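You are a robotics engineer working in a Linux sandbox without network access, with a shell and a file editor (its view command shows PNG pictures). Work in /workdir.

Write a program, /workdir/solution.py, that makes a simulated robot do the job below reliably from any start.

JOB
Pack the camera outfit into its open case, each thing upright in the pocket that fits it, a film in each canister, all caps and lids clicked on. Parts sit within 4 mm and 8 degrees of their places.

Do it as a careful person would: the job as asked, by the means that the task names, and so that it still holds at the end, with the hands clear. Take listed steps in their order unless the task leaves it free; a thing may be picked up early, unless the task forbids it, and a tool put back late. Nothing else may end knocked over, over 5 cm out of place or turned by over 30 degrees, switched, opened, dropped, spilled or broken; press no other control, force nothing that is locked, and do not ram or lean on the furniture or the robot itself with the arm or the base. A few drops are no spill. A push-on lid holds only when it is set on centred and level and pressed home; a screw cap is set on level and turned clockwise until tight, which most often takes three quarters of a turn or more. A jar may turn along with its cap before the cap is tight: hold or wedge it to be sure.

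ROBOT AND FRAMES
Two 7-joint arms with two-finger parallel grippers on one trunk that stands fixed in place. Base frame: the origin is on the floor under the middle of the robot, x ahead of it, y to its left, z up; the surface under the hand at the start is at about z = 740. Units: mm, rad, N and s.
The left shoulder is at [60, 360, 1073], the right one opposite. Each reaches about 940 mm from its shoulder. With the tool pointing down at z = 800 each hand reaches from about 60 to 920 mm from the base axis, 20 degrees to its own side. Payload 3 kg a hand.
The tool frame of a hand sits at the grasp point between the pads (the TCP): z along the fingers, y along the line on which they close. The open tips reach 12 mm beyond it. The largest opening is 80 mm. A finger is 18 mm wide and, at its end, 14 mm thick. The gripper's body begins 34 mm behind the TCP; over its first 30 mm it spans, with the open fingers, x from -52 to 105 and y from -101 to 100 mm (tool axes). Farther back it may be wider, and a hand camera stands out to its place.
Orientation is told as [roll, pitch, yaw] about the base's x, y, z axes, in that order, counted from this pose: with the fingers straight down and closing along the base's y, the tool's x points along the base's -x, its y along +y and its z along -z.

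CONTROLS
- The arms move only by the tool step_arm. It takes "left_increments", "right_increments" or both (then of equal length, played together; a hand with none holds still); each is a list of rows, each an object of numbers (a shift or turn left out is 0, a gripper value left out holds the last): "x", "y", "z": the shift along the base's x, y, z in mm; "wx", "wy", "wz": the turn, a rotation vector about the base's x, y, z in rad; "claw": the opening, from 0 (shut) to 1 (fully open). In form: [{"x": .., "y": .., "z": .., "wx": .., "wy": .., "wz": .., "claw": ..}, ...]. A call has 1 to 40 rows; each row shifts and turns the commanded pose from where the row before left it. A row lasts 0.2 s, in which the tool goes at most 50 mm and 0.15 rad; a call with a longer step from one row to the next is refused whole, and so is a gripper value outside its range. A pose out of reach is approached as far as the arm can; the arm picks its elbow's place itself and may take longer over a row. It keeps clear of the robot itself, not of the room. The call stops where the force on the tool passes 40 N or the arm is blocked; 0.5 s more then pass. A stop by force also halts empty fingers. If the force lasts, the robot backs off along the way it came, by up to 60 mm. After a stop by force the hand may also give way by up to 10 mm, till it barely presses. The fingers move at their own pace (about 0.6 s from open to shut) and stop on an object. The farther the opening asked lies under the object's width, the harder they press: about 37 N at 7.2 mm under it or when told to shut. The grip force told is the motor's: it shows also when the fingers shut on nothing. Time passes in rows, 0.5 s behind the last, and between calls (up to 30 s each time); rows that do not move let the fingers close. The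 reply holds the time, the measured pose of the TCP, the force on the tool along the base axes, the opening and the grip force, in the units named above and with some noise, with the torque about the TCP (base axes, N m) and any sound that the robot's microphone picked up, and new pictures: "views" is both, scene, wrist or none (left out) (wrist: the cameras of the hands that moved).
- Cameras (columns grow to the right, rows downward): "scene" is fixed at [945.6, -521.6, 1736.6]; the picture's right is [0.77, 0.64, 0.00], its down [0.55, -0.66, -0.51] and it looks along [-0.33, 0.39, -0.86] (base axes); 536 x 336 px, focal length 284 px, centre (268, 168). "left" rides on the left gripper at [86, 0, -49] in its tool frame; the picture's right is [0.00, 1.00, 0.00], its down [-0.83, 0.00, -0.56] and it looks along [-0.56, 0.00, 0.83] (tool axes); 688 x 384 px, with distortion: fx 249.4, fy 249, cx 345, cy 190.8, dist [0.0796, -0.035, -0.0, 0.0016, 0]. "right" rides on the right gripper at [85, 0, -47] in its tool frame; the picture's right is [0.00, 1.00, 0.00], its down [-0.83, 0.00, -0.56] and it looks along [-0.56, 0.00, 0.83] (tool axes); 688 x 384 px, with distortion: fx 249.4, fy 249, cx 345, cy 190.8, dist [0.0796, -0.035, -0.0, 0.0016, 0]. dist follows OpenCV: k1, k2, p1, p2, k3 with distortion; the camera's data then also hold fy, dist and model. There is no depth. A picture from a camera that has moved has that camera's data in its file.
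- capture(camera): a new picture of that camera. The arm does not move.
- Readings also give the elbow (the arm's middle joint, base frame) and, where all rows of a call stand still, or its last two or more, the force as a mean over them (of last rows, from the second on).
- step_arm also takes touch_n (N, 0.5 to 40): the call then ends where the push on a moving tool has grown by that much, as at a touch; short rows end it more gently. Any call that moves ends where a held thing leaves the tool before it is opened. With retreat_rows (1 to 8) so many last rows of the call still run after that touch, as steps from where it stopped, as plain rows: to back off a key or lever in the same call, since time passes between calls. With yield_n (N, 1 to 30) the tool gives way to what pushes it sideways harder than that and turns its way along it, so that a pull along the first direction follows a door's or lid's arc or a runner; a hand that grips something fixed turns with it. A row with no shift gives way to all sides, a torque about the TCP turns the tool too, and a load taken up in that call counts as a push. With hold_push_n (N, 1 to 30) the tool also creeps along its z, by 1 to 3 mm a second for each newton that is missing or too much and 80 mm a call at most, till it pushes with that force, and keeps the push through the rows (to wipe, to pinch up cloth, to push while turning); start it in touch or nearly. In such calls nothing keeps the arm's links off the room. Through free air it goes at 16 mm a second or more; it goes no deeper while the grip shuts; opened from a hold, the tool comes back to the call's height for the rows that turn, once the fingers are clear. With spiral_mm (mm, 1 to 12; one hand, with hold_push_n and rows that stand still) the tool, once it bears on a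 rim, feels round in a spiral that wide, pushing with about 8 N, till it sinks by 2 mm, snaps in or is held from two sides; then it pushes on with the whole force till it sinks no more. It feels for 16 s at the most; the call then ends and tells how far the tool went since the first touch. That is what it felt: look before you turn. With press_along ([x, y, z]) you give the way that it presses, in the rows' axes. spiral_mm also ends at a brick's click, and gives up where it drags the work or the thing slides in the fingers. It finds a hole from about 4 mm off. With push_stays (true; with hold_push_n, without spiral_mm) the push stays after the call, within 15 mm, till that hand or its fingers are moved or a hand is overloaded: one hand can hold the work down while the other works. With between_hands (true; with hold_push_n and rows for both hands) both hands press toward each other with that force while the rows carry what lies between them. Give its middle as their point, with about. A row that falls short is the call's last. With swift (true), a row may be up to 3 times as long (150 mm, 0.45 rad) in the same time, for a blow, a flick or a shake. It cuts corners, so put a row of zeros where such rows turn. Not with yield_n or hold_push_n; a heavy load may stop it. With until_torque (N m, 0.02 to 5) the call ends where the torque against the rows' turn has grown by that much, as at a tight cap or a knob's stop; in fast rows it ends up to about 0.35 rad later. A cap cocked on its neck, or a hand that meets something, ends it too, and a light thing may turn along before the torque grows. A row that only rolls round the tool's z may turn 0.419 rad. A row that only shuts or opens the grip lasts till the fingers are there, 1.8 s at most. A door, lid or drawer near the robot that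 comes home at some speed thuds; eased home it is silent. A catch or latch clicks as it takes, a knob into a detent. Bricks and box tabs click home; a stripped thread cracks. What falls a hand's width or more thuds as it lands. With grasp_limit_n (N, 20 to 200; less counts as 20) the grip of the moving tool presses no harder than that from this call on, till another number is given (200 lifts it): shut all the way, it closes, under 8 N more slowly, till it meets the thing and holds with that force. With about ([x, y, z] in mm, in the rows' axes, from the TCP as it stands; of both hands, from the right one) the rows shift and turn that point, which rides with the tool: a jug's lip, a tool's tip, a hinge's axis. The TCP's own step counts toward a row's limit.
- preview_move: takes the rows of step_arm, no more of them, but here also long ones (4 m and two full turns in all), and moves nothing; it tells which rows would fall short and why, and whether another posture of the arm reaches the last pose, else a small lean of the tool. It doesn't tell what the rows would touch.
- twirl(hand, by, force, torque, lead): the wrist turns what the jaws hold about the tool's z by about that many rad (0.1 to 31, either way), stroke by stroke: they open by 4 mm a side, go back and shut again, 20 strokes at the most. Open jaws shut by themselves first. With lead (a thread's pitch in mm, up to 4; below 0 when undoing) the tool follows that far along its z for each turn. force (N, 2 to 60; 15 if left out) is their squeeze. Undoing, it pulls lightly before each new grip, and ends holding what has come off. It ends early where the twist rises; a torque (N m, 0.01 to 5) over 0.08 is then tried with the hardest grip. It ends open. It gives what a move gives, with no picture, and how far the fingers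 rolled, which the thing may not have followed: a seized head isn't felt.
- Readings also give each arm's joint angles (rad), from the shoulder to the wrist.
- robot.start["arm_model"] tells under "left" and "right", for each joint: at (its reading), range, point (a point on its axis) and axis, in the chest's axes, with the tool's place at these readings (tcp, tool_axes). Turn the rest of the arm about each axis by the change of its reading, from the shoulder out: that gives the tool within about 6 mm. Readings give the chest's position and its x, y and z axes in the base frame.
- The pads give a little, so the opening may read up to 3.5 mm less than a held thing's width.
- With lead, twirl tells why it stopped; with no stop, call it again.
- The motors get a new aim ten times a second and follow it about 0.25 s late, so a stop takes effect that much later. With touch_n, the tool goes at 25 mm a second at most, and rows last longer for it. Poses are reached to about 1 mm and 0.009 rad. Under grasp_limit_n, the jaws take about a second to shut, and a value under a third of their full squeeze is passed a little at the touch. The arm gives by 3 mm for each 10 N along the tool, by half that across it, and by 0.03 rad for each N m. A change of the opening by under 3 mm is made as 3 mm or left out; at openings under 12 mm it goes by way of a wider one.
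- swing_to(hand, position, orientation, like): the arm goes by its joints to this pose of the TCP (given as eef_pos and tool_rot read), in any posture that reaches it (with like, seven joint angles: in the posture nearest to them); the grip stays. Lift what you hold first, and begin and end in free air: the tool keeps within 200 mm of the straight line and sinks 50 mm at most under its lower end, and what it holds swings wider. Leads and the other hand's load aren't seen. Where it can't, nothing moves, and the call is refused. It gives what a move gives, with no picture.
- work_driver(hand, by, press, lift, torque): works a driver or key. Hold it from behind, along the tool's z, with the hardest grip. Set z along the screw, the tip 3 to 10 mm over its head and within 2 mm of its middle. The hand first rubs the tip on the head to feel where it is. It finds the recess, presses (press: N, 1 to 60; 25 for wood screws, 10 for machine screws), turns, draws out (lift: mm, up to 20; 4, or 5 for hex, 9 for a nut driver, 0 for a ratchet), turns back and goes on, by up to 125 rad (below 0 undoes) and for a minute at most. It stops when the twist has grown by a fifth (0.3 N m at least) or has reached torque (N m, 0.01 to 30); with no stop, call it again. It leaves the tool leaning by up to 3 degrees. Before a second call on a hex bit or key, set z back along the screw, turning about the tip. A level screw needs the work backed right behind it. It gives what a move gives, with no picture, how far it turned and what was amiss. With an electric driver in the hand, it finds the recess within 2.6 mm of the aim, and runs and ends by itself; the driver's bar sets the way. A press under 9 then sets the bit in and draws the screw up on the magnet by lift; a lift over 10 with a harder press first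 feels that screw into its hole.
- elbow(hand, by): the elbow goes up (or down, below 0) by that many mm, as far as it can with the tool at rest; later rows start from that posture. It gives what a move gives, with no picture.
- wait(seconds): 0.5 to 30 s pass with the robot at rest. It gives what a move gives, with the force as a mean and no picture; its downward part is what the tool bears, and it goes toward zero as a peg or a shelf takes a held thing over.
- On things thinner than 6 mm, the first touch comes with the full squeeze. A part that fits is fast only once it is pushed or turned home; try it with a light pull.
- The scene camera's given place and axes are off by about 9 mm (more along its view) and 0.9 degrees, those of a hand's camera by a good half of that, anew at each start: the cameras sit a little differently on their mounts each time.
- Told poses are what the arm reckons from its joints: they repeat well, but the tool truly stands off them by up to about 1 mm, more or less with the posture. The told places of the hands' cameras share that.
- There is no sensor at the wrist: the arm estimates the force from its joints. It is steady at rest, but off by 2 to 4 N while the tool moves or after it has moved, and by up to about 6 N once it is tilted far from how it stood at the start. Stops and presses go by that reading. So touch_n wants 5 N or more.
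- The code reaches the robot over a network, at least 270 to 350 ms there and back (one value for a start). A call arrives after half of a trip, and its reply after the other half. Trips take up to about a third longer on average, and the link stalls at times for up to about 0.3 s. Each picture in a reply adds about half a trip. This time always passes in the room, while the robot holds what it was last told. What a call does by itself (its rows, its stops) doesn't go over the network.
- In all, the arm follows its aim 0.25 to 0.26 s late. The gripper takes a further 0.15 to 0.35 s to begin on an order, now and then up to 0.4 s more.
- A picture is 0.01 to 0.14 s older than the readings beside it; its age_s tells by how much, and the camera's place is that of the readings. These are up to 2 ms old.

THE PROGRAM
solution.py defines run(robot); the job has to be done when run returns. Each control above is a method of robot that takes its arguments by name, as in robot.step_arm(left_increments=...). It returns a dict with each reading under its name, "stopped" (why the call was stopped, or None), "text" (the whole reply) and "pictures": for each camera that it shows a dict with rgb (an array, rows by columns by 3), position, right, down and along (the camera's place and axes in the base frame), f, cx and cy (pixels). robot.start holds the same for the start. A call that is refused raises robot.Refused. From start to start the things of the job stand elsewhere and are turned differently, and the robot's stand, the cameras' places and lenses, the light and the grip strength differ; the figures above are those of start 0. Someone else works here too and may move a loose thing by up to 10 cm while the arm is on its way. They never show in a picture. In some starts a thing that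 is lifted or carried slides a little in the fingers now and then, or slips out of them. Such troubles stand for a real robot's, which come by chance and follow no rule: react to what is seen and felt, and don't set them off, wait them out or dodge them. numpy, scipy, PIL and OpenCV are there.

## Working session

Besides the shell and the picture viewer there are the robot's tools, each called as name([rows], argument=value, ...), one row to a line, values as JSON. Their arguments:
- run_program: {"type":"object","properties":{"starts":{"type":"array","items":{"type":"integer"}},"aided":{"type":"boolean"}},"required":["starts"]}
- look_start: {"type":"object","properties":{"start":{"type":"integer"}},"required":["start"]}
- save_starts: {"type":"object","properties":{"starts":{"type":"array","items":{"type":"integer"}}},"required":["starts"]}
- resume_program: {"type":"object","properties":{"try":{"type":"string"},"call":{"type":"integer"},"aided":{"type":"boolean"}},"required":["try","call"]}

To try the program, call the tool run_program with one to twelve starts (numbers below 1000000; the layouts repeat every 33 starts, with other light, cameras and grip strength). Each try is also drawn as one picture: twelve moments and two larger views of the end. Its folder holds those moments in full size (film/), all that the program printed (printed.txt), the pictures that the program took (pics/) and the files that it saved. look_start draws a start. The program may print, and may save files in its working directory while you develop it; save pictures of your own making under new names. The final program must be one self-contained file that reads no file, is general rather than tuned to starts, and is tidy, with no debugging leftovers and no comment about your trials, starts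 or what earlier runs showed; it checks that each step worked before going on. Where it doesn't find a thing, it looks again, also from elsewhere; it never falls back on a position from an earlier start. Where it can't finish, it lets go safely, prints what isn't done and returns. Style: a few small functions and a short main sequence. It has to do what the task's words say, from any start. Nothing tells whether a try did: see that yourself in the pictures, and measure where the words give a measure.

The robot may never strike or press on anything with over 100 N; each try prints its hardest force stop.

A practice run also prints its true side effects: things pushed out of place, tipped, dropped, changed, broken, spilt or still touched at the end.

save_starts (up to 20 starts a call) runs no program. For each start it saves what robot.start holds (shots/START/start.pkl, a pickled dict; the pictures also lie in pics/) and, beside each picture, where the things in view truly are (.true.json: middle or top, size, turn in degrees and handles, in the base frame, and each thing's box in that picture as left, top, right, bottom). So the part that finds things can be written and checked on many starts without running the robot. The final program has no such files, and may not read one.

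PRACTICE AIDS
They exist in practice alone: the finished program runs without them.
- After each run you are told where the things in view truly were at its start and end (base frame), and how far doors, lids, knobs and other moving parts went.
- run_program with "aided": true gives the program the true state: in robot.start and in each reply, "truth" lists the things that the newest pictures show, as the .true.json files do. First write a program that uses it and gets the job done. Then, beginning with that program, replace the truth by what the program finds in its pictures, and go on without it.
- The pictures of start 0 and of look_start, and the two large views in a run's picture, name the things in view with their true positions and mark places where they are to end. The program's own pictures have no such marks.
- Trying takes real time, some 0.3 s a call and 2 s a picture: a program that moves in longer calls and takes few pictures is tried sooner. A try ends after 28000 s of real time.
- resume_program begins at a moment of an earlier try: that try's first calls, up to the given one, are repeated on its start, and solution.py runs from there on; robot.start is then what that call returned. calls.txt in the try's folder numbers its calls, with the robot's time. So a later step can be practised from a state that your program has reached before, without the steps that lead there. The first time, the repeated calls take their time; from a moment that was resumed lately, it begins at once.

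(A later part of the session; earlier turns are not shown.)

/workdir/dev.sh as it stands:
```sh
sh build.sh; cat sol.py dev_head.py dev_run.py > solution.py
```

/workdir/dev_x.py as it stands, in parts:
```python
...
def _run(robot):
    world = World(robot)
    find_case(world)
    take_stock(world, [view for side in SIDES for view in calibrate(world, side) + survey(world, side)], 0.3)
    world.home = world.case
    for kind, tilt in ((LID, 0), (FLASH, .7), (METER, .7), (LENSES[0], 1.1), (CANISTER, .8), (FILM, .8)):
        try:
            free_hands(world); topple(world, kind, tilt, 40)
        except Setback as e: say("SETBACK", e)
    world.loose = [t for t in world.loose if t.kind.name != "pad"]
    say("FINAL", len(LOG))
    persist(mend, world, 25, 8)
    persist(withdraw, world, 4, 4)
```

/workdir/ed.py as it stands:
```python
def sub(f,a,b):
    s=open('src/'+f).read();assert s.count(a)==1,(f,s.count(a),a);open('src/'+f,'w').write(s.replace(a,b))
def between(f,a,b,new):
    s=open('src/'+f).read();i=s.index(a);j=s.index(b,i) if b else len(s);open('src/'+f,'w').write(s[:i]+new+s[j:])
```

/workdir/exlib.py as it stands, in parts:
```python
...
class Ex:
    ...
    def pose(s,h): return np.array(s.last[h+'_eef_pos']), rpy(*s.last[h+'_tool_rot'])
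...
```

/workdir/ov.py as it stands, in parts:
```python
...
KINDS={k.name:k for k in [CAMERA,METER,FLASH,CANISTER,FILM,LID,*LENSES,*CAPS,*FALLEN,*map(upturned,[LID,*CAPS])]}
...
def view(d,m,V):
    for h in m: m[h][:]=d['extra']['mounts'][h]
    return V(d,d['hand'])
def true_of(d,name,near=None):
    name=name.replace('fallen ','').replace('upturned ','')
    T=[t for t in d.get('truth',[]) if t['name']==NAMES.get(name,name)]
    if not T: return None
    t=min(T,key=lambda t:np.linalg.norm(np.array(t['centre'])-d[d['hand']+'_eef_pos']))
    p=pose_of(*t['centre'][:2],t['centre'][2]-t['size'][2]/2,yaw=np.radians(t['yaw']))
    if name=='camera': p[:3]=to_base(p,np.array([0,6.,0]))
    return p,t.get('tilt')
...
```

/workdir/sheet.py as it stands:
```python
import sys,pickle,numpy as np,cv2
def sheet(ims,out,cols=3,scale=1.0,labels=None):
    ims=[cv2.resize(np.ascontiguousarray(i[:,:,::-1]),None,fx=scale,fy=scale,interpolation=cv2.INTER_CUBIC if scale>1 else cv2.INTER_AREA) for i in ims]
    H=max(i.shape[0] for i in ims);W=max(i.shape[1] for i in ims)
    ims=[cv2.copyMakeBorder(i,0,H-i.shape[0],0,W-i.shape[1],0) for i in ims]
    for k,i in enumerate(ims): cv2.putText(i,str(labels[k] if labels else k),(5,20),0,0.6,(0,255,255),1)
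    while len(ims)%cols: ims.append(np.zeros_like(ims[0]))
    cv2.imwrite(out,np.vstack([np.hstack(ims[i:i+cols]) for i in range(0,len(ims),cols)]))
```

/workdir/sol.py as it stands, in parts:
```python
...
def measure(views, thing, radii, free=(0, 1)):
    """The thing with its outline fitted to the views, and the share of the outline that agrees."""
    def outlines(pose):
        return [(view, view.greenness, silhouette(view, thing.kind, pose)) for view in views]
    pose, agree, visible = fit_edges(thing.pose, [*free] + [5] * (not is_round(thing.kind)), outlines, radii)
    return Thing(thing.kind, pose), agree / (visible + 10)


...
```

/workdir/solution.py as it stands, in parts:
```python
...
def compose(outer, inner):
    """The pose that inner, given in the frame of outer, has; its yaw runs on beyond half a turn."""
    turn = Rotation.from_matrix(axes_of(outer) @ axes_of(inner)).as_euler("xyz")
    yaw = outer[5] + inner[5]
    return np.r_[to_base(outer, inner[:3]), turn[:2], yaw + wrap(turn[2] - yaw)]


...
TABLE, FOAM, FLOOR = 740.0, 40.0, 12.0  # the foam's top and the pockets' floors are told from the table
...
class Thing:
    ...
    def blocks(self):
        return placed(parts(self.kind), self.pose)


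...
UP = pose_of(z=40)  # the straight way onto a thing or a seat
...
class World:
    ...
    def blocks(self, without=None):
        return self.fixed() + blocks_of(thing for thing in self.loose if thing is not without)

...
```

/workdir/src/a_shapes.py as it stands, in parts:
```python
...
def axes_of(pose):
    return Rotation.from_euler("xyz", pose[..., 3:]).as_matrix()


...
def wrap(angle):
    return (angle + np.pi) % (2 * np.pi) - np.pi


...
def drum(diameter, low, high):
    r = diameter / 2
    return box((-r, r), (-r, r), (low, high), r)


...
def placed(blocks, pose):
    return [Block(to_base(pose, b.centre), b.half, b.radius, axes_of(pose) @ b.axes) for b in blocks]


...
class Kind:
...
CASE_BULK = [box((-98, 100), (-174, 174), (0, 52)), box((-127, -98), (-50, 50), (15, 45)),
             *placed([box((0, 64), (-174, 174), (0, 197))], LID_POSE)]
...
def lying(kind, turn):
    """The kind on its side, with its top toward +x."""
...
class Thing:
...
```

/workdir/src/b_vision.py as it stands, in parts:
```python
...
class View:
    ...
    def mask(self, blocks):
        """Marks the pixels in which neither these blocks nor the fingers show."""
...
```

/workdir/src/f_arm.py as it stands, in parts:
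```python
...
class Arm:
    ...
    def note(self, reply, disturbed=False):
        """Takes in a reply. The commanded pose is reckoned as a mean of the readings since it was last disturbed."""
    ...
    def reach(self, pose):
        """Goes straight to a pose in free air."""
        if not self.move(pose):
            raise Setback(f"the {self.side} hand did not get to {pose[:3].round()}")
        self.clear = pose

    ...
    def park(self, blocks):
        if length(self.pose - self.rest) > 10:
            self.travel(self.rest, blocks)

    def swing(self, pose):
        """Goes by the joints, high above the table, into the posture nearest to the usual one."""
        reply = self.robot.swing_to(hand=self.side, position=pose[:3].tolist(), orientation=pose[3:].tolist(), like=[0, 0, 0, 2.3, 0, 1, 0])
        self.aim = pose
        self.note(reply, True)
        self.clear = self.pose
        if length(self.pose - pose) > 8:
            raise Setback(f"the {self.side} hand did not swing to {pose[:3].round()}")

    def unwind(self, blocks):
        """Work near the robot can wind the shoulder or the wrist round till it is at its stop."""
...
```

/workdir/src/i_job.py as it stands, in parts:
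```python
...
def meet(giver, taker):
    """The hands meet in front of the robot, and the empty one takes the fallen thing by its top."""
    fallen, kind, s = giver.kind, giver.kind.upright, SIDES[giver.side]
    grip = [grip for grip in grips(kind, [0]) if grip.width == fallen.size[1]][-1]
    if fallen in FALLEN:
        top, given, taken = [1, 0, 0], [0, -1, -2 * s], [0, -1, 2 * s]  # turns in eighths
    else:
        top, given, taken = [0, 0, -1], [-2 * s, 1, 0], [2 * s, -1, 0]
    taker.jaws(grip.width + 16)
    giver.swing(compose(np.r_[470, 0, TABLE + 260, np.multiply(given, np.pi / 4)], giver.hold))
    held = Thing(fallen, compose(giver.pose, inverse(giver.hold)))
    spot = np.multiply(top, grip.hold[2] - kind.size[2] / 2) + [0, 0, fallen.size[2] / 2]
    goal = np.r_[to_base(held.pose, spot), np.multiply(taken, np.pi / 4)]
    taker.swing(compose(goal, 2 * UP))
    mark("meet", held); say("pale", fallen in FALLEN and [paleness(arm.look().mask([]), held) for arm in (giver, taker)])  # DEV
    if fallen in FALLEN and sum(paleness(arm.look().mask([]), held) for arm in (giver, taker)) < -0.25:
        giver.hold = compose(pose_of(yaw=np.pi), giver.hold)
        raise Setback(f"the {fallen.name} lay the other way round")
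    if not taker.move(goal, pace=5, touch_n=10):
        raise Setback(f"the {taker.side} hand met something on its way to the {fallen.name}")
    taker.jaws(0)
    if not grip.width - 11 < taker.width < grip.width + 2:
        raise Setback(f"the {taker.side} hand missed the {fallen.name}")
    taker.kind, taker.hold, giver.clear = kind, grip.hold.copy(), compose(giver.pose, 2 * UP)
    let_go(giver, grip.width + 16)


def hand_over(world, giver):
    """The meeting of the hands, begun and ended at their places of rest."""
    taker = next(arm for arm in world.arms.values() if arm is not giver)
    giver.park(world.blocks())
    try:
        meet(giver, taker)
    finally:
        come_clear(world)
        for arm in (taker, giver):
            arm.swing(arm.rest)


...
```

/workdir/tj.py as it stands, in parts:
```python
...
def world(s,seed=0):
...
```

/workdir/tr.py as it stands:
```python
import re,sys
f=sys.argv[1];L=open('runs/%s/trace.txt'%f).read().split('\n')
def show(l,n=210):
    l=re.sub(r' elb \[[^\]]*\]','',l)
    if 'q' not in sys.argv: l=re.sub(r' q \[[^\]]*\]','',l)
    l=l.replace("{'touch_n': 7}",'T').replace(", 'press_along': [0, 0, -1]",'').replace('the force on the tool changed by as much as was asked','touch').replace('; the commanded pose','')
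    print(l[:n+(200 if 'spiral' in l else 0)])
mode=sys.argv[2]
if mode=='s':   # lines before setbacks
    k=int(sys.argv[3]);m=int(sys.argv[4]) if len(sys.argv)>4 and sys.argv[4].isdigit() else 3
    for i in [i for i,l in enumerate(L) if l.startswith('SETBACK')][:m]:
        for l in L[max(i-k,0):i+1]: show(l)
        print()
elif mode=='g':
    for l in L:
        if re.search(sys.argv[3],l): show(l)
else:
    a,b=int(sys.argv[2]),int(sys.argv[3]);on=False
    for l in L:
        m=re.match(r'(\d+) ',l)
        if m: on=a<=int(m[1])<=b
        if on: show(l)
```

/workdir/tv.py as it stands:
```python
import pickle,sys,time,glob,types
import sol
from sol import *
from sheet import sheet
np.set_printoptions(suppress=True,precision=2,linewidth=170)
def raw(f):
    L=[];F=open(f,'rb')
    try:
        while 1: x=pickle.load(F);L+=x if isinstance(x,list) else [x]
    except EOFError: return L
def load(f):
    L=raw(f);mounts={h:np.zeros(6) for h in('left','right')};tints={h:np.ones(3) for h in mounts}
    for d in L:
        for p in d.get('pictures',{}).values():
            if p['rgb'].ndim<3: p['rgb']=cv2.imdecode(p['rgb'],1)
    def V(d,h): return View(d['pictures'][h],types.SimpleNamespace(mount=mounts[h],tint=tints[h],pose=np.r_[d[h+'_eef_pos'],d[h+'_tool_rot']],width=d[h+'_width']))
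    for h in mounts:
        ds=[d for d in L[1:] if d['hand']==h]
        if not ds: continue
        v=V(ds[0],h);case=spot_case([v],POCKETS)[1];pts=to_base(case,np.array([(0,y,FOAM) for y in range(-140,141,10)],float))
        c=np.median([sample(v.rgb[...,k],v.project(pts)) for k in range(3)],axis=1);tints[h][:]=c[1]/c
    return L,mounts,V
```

run_program(starts=[0,7,19], aided=true)

```text
start 0: the program ran to its end; ended at 156 s after 80 calls; force stops 0; side effects: outfit can lid is still touched; picture: runs/019_start0/film.png
truly, at the start (base frame, mm): film camera middle [574.0, 295.0, 783.0], turned 81.0 degrees; light meter middle [832.0, 178.0, 776.0], turned 89.0 degrees; flash unit middle [707.0, 277.0, 781.0], turned 169.0 degrees; short lens middle [428.0, 434.0, 762.0], turned 89.0 degrees; medium lens middle [679.0, 447.0, 770.0], turned -86.0 degrees; long lens middle [352.0, 264.0, 784.0], turned -75.0 degrees; film canister middle [949.0, -346.0, 766.0], turned 102.0 degrees; film roll middle [734.0, -278.0, 763.0], turned -74.0 degrees; film canister middle [843.0, -228.0, 766.0], turned 138.0 degrees; film roll middle [656.0, -502.0, 763.0], turned -86.0 degrees; film canister middle [679.0, -417.0, 766.0], turned -1.0 degrees; film roll middle [583.0, -321.0, 763.0], turned 85.0 degrees; small lens cap middle [760.0, -509.0, 746.0], turned 171.0 degrees; medium lens cap middle [592.0, -256.0, 746.0], turned -144.0 degrees; large lens cap middle [456.0, -496.0, 746.0], turned -157.0 degrees; canister lid middle [448.0, -359.0, 745.0], turned 87.0 degrees
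truly, at the end (base frame, mm): film camera middle [574.0, 295.0, 783.0], turned 81.0 degrees; light meter middle [832.0, 178.0, 776.0], turned 89.0 degrees; flash unit middle [707.0, 277.0, 781.0], turned 169.0 degrees; short lens middle [428.0, 434.0, 762.0], turned 89.0 degrees; medium lens middle [679.0, 447.0, 770.0], turned -86.0 degrees; long lens middle [352.0, 264.0, 784.0], turned -75.0 degrees; film canister middle [949.0, -346.0, 766.0], turned 102.0 degrees; film roll middle [734.0, -278.0, 763.0], turned -74.0 degrees; film canister middle [843.0, -228.0, 766.0], turned 138.0 degrees; film roll middle [656.0, -502.0, 763.0], turned -86.0 degrees; film canister middle [679.0, -417.0, 766.0], turned -1.0 degrees; film roll middle [583.0, -321.0, 763.0], turned 85.0 degrees; small lens cap middle [760.0, -509.0, 746.0], turned 171.0 degrees; medium lens cap middle [592.0, -256.0, 746.0], turned -144.0 degrees; large lens cap middle [456.0, -496.0, 746.0], turned -157.0 degrees; canister lid middle [448.0, -359.0, 745.0], turned 87.0 degrees
.tolist(), orientation=pose[3:].tolist(), like=[0, 0, 0, 2.3, 0, 1, 0])
  File "solution.py", line 1347, in call
    d = getattr(self.r, name)(**k); self.n += 1
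           ~~~~~~~~~~~~^^
Refused: it found no way there; nothing moved

start 7: the program ran to its end; ended at 163 s after 79 calls; force stops 0; side effects: outfit can lid is still touched; picture: runs/019_start7/film.png
truly, at the start (base frame, mm): film camera middle [670.0, 494.0, 783.0], turned 89.0 degrees; light meter middle [802.0, 334.0, 776.0], turned -169.0 degrees; flash unit middle [782.0, 540.0, 781.0], turned -158.0 degrees; short lens middle [719.0, 311.0, 762.0], turned -85.0 degrees; medium lens middle [441.0, 461.0, 770.0], turned 120.0 degrees; long lens middle [916.0, 211.0, 784.0], turned 26.0 degrees; film canister middle [431.0, 62.0, 766.0], turned -1.0 degrees; film roll middle [913.0, -306.0, 763.0], turned -71.0 degrees; film canister middle [595.0, -421.0, 766.0], turned -105.0 degrees; film roll middle [877.0, -48.0, 763.0], turned 93.0 degrees; film canister middle [540.0, -186.0, 766.0], turned -104.0 degrees; film roll middle [753.0, -320.0, 763.0], turned 90.0 degrees; small lens cap middle [503.0, -263.0, 746.0], turned -90.0 degrees; medium lens cap middle [532.0, -343.0, 746.0], turned -163.0 degrees; large lens cap middle [629.0, -332.0, 746.0], turned 119.0 degrees; canister lid middle [852.0, -318.0, 745.0], turned -104.0 degrees
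truly, at the end (base frame, mm): film camera middle [670.0, 494.0, 783.0], turned 89.0 degrees; light meter middle [802.0, 334.0, 776.0], turned -169.0 degrees; flash unit middle [782.0, 540.0, 781.0], turned -158.0 degrees; short lens middle [719.0, 311.0, 762.0], turned -85.0 degrees; medium lens middle [441.0, 461.0, 770.0], turned 120.0 degrees; long lens middle [916.0, 211.0, 784.0], turned 26.0 degrees; film canister middle [431.0, 62.0, 766.0], turned -1.0 degrees; film roll middle [913.0, -306.0, 763.0], turned -71.0 degrees; film canister middle [595.0, -421.0, 766.0], turned -105.0 degrees; film roll middle [877.0, -48.0, 763.0], turned 93.0 degrees; film canister middle [540.0, -186.0, 766.0], turned -104.0 degrees; film roll middle [753.0, -320.0, 763.0], turned 90.0 degrees; small lens cap middle [503.0, -263.0, 746.0], turned -90.0 degrees; medium lens cap middle [532.0, -343.0, 746.0], turned -163.0 degrees; large lens cap middle [629.0, -332.0, 746.0], turned 119.0 degrees; canister lid middle [491.0, -590.0, 1020.0], turned -139.0 degrees
.tolist(), orientation=pose[3:].tolist(), like=[0, 0, 0, 2.3, 0, 1, 0])
  File "solution.py", line 1347, in call
    d = getattr(self.r, name)(**k); self.n += 1
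           ~~~~~~~~~~~~^^
Refused: it found no way there; nothing moved

start 19: the program ran to its end; ended at 706 s after 339 calls; force stops 0; side effects: none; picture: runs/019_start19/film.png
truly, at the start (base frame, mm): film camera middle [514.0, 626.0, 783.0], turned 61.0 degrees; light meter middle [509.0, 372.0, 776.0], turned 63.0 degrees; flash unit middle [730.0, 513.0, 781.0], turned -79.0 degrees; short lens middle [404.0, 272.0, 762.0], turned 40.0 degrees; medium lens middle [590.0, 381.0, 770.0], turned -99.0 degrees; long lens middle [882.0, 372.0, 784.0], turned -18.0 degrees; film canister middle [855.0, -228.0, 766.0], turned -132.0 degrees; film roll middle [763.0, -204.0, 763.0], turned 145.0 degrees; film canister middle [818.0, -327.0, 766.0], turned 169.0 degrees; film roll middle [662.0, -144.0, 763.0], turned -24.0 degrees; film canister middle [398.0, -164.0, 766.0], turned -109.0 degrees; film roll middle [592.0, -406.0, 763.0], turned -123.0 degrees; small lens cap middle [588.0, -207.0, 746.0], turned -5.0 degrees; medium lens cap middle [437.0, 174.0, 746.0], turned -11.0 degrees; large lens cap middle [407.0, -51.0, 746.0], turned 13.0 degrees; canister lid middle [756.0, -103.0, 745.0], turned 125.0 degrees
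truly, at the end (base frame, mm): film camera middle [514.0, 626.0, 783.0], turned 61.0 degrees; light meter middle [589.0, -419.0, 776.0], turned -90.0 degrees; flash unit middle [444.0, -348.0, 781.0], turned 0.0 degrees; short lens middle [412.0, 278.0, 762.0], turned 42.0 degrees; medium lens middle [590.0, 381.0, 770.0], turned -99.0 degrees; long lens middle [882.0, 372.0, 784.0], turned -18.0 degrees; film canister middle [855.0, -228.0, 766.0], turned -132.0 degrees; film roll middle [763.0, -204.0, 763.0], turned 145.0 degrees; film canister middle [731.0, -365.0, 767.0], turned 169.0 degrees; film roll middle [662.0, -144.0, 763.0], turned -24.0 degrees; film canister middle [398.0, -164.0, 766.0], turned -109.0 degrees; film roll middle [540.0, 540.0, 763.0], turned 23.0 degrees; small lens cap middle [588.0, -207.0, 746.0], turned -5.0 degrees; medium lens cap middle [437.0, 174.0, 746.0], turned -11.0 degrees; large lens cap middle [407.0, -51.0, 746.0], turned 13.0 degrees; canister lid middle [756.0, -103.0, 745.0], turned 125.0 degrees
setback: the fallen flash unit slipped out of the fingers
```

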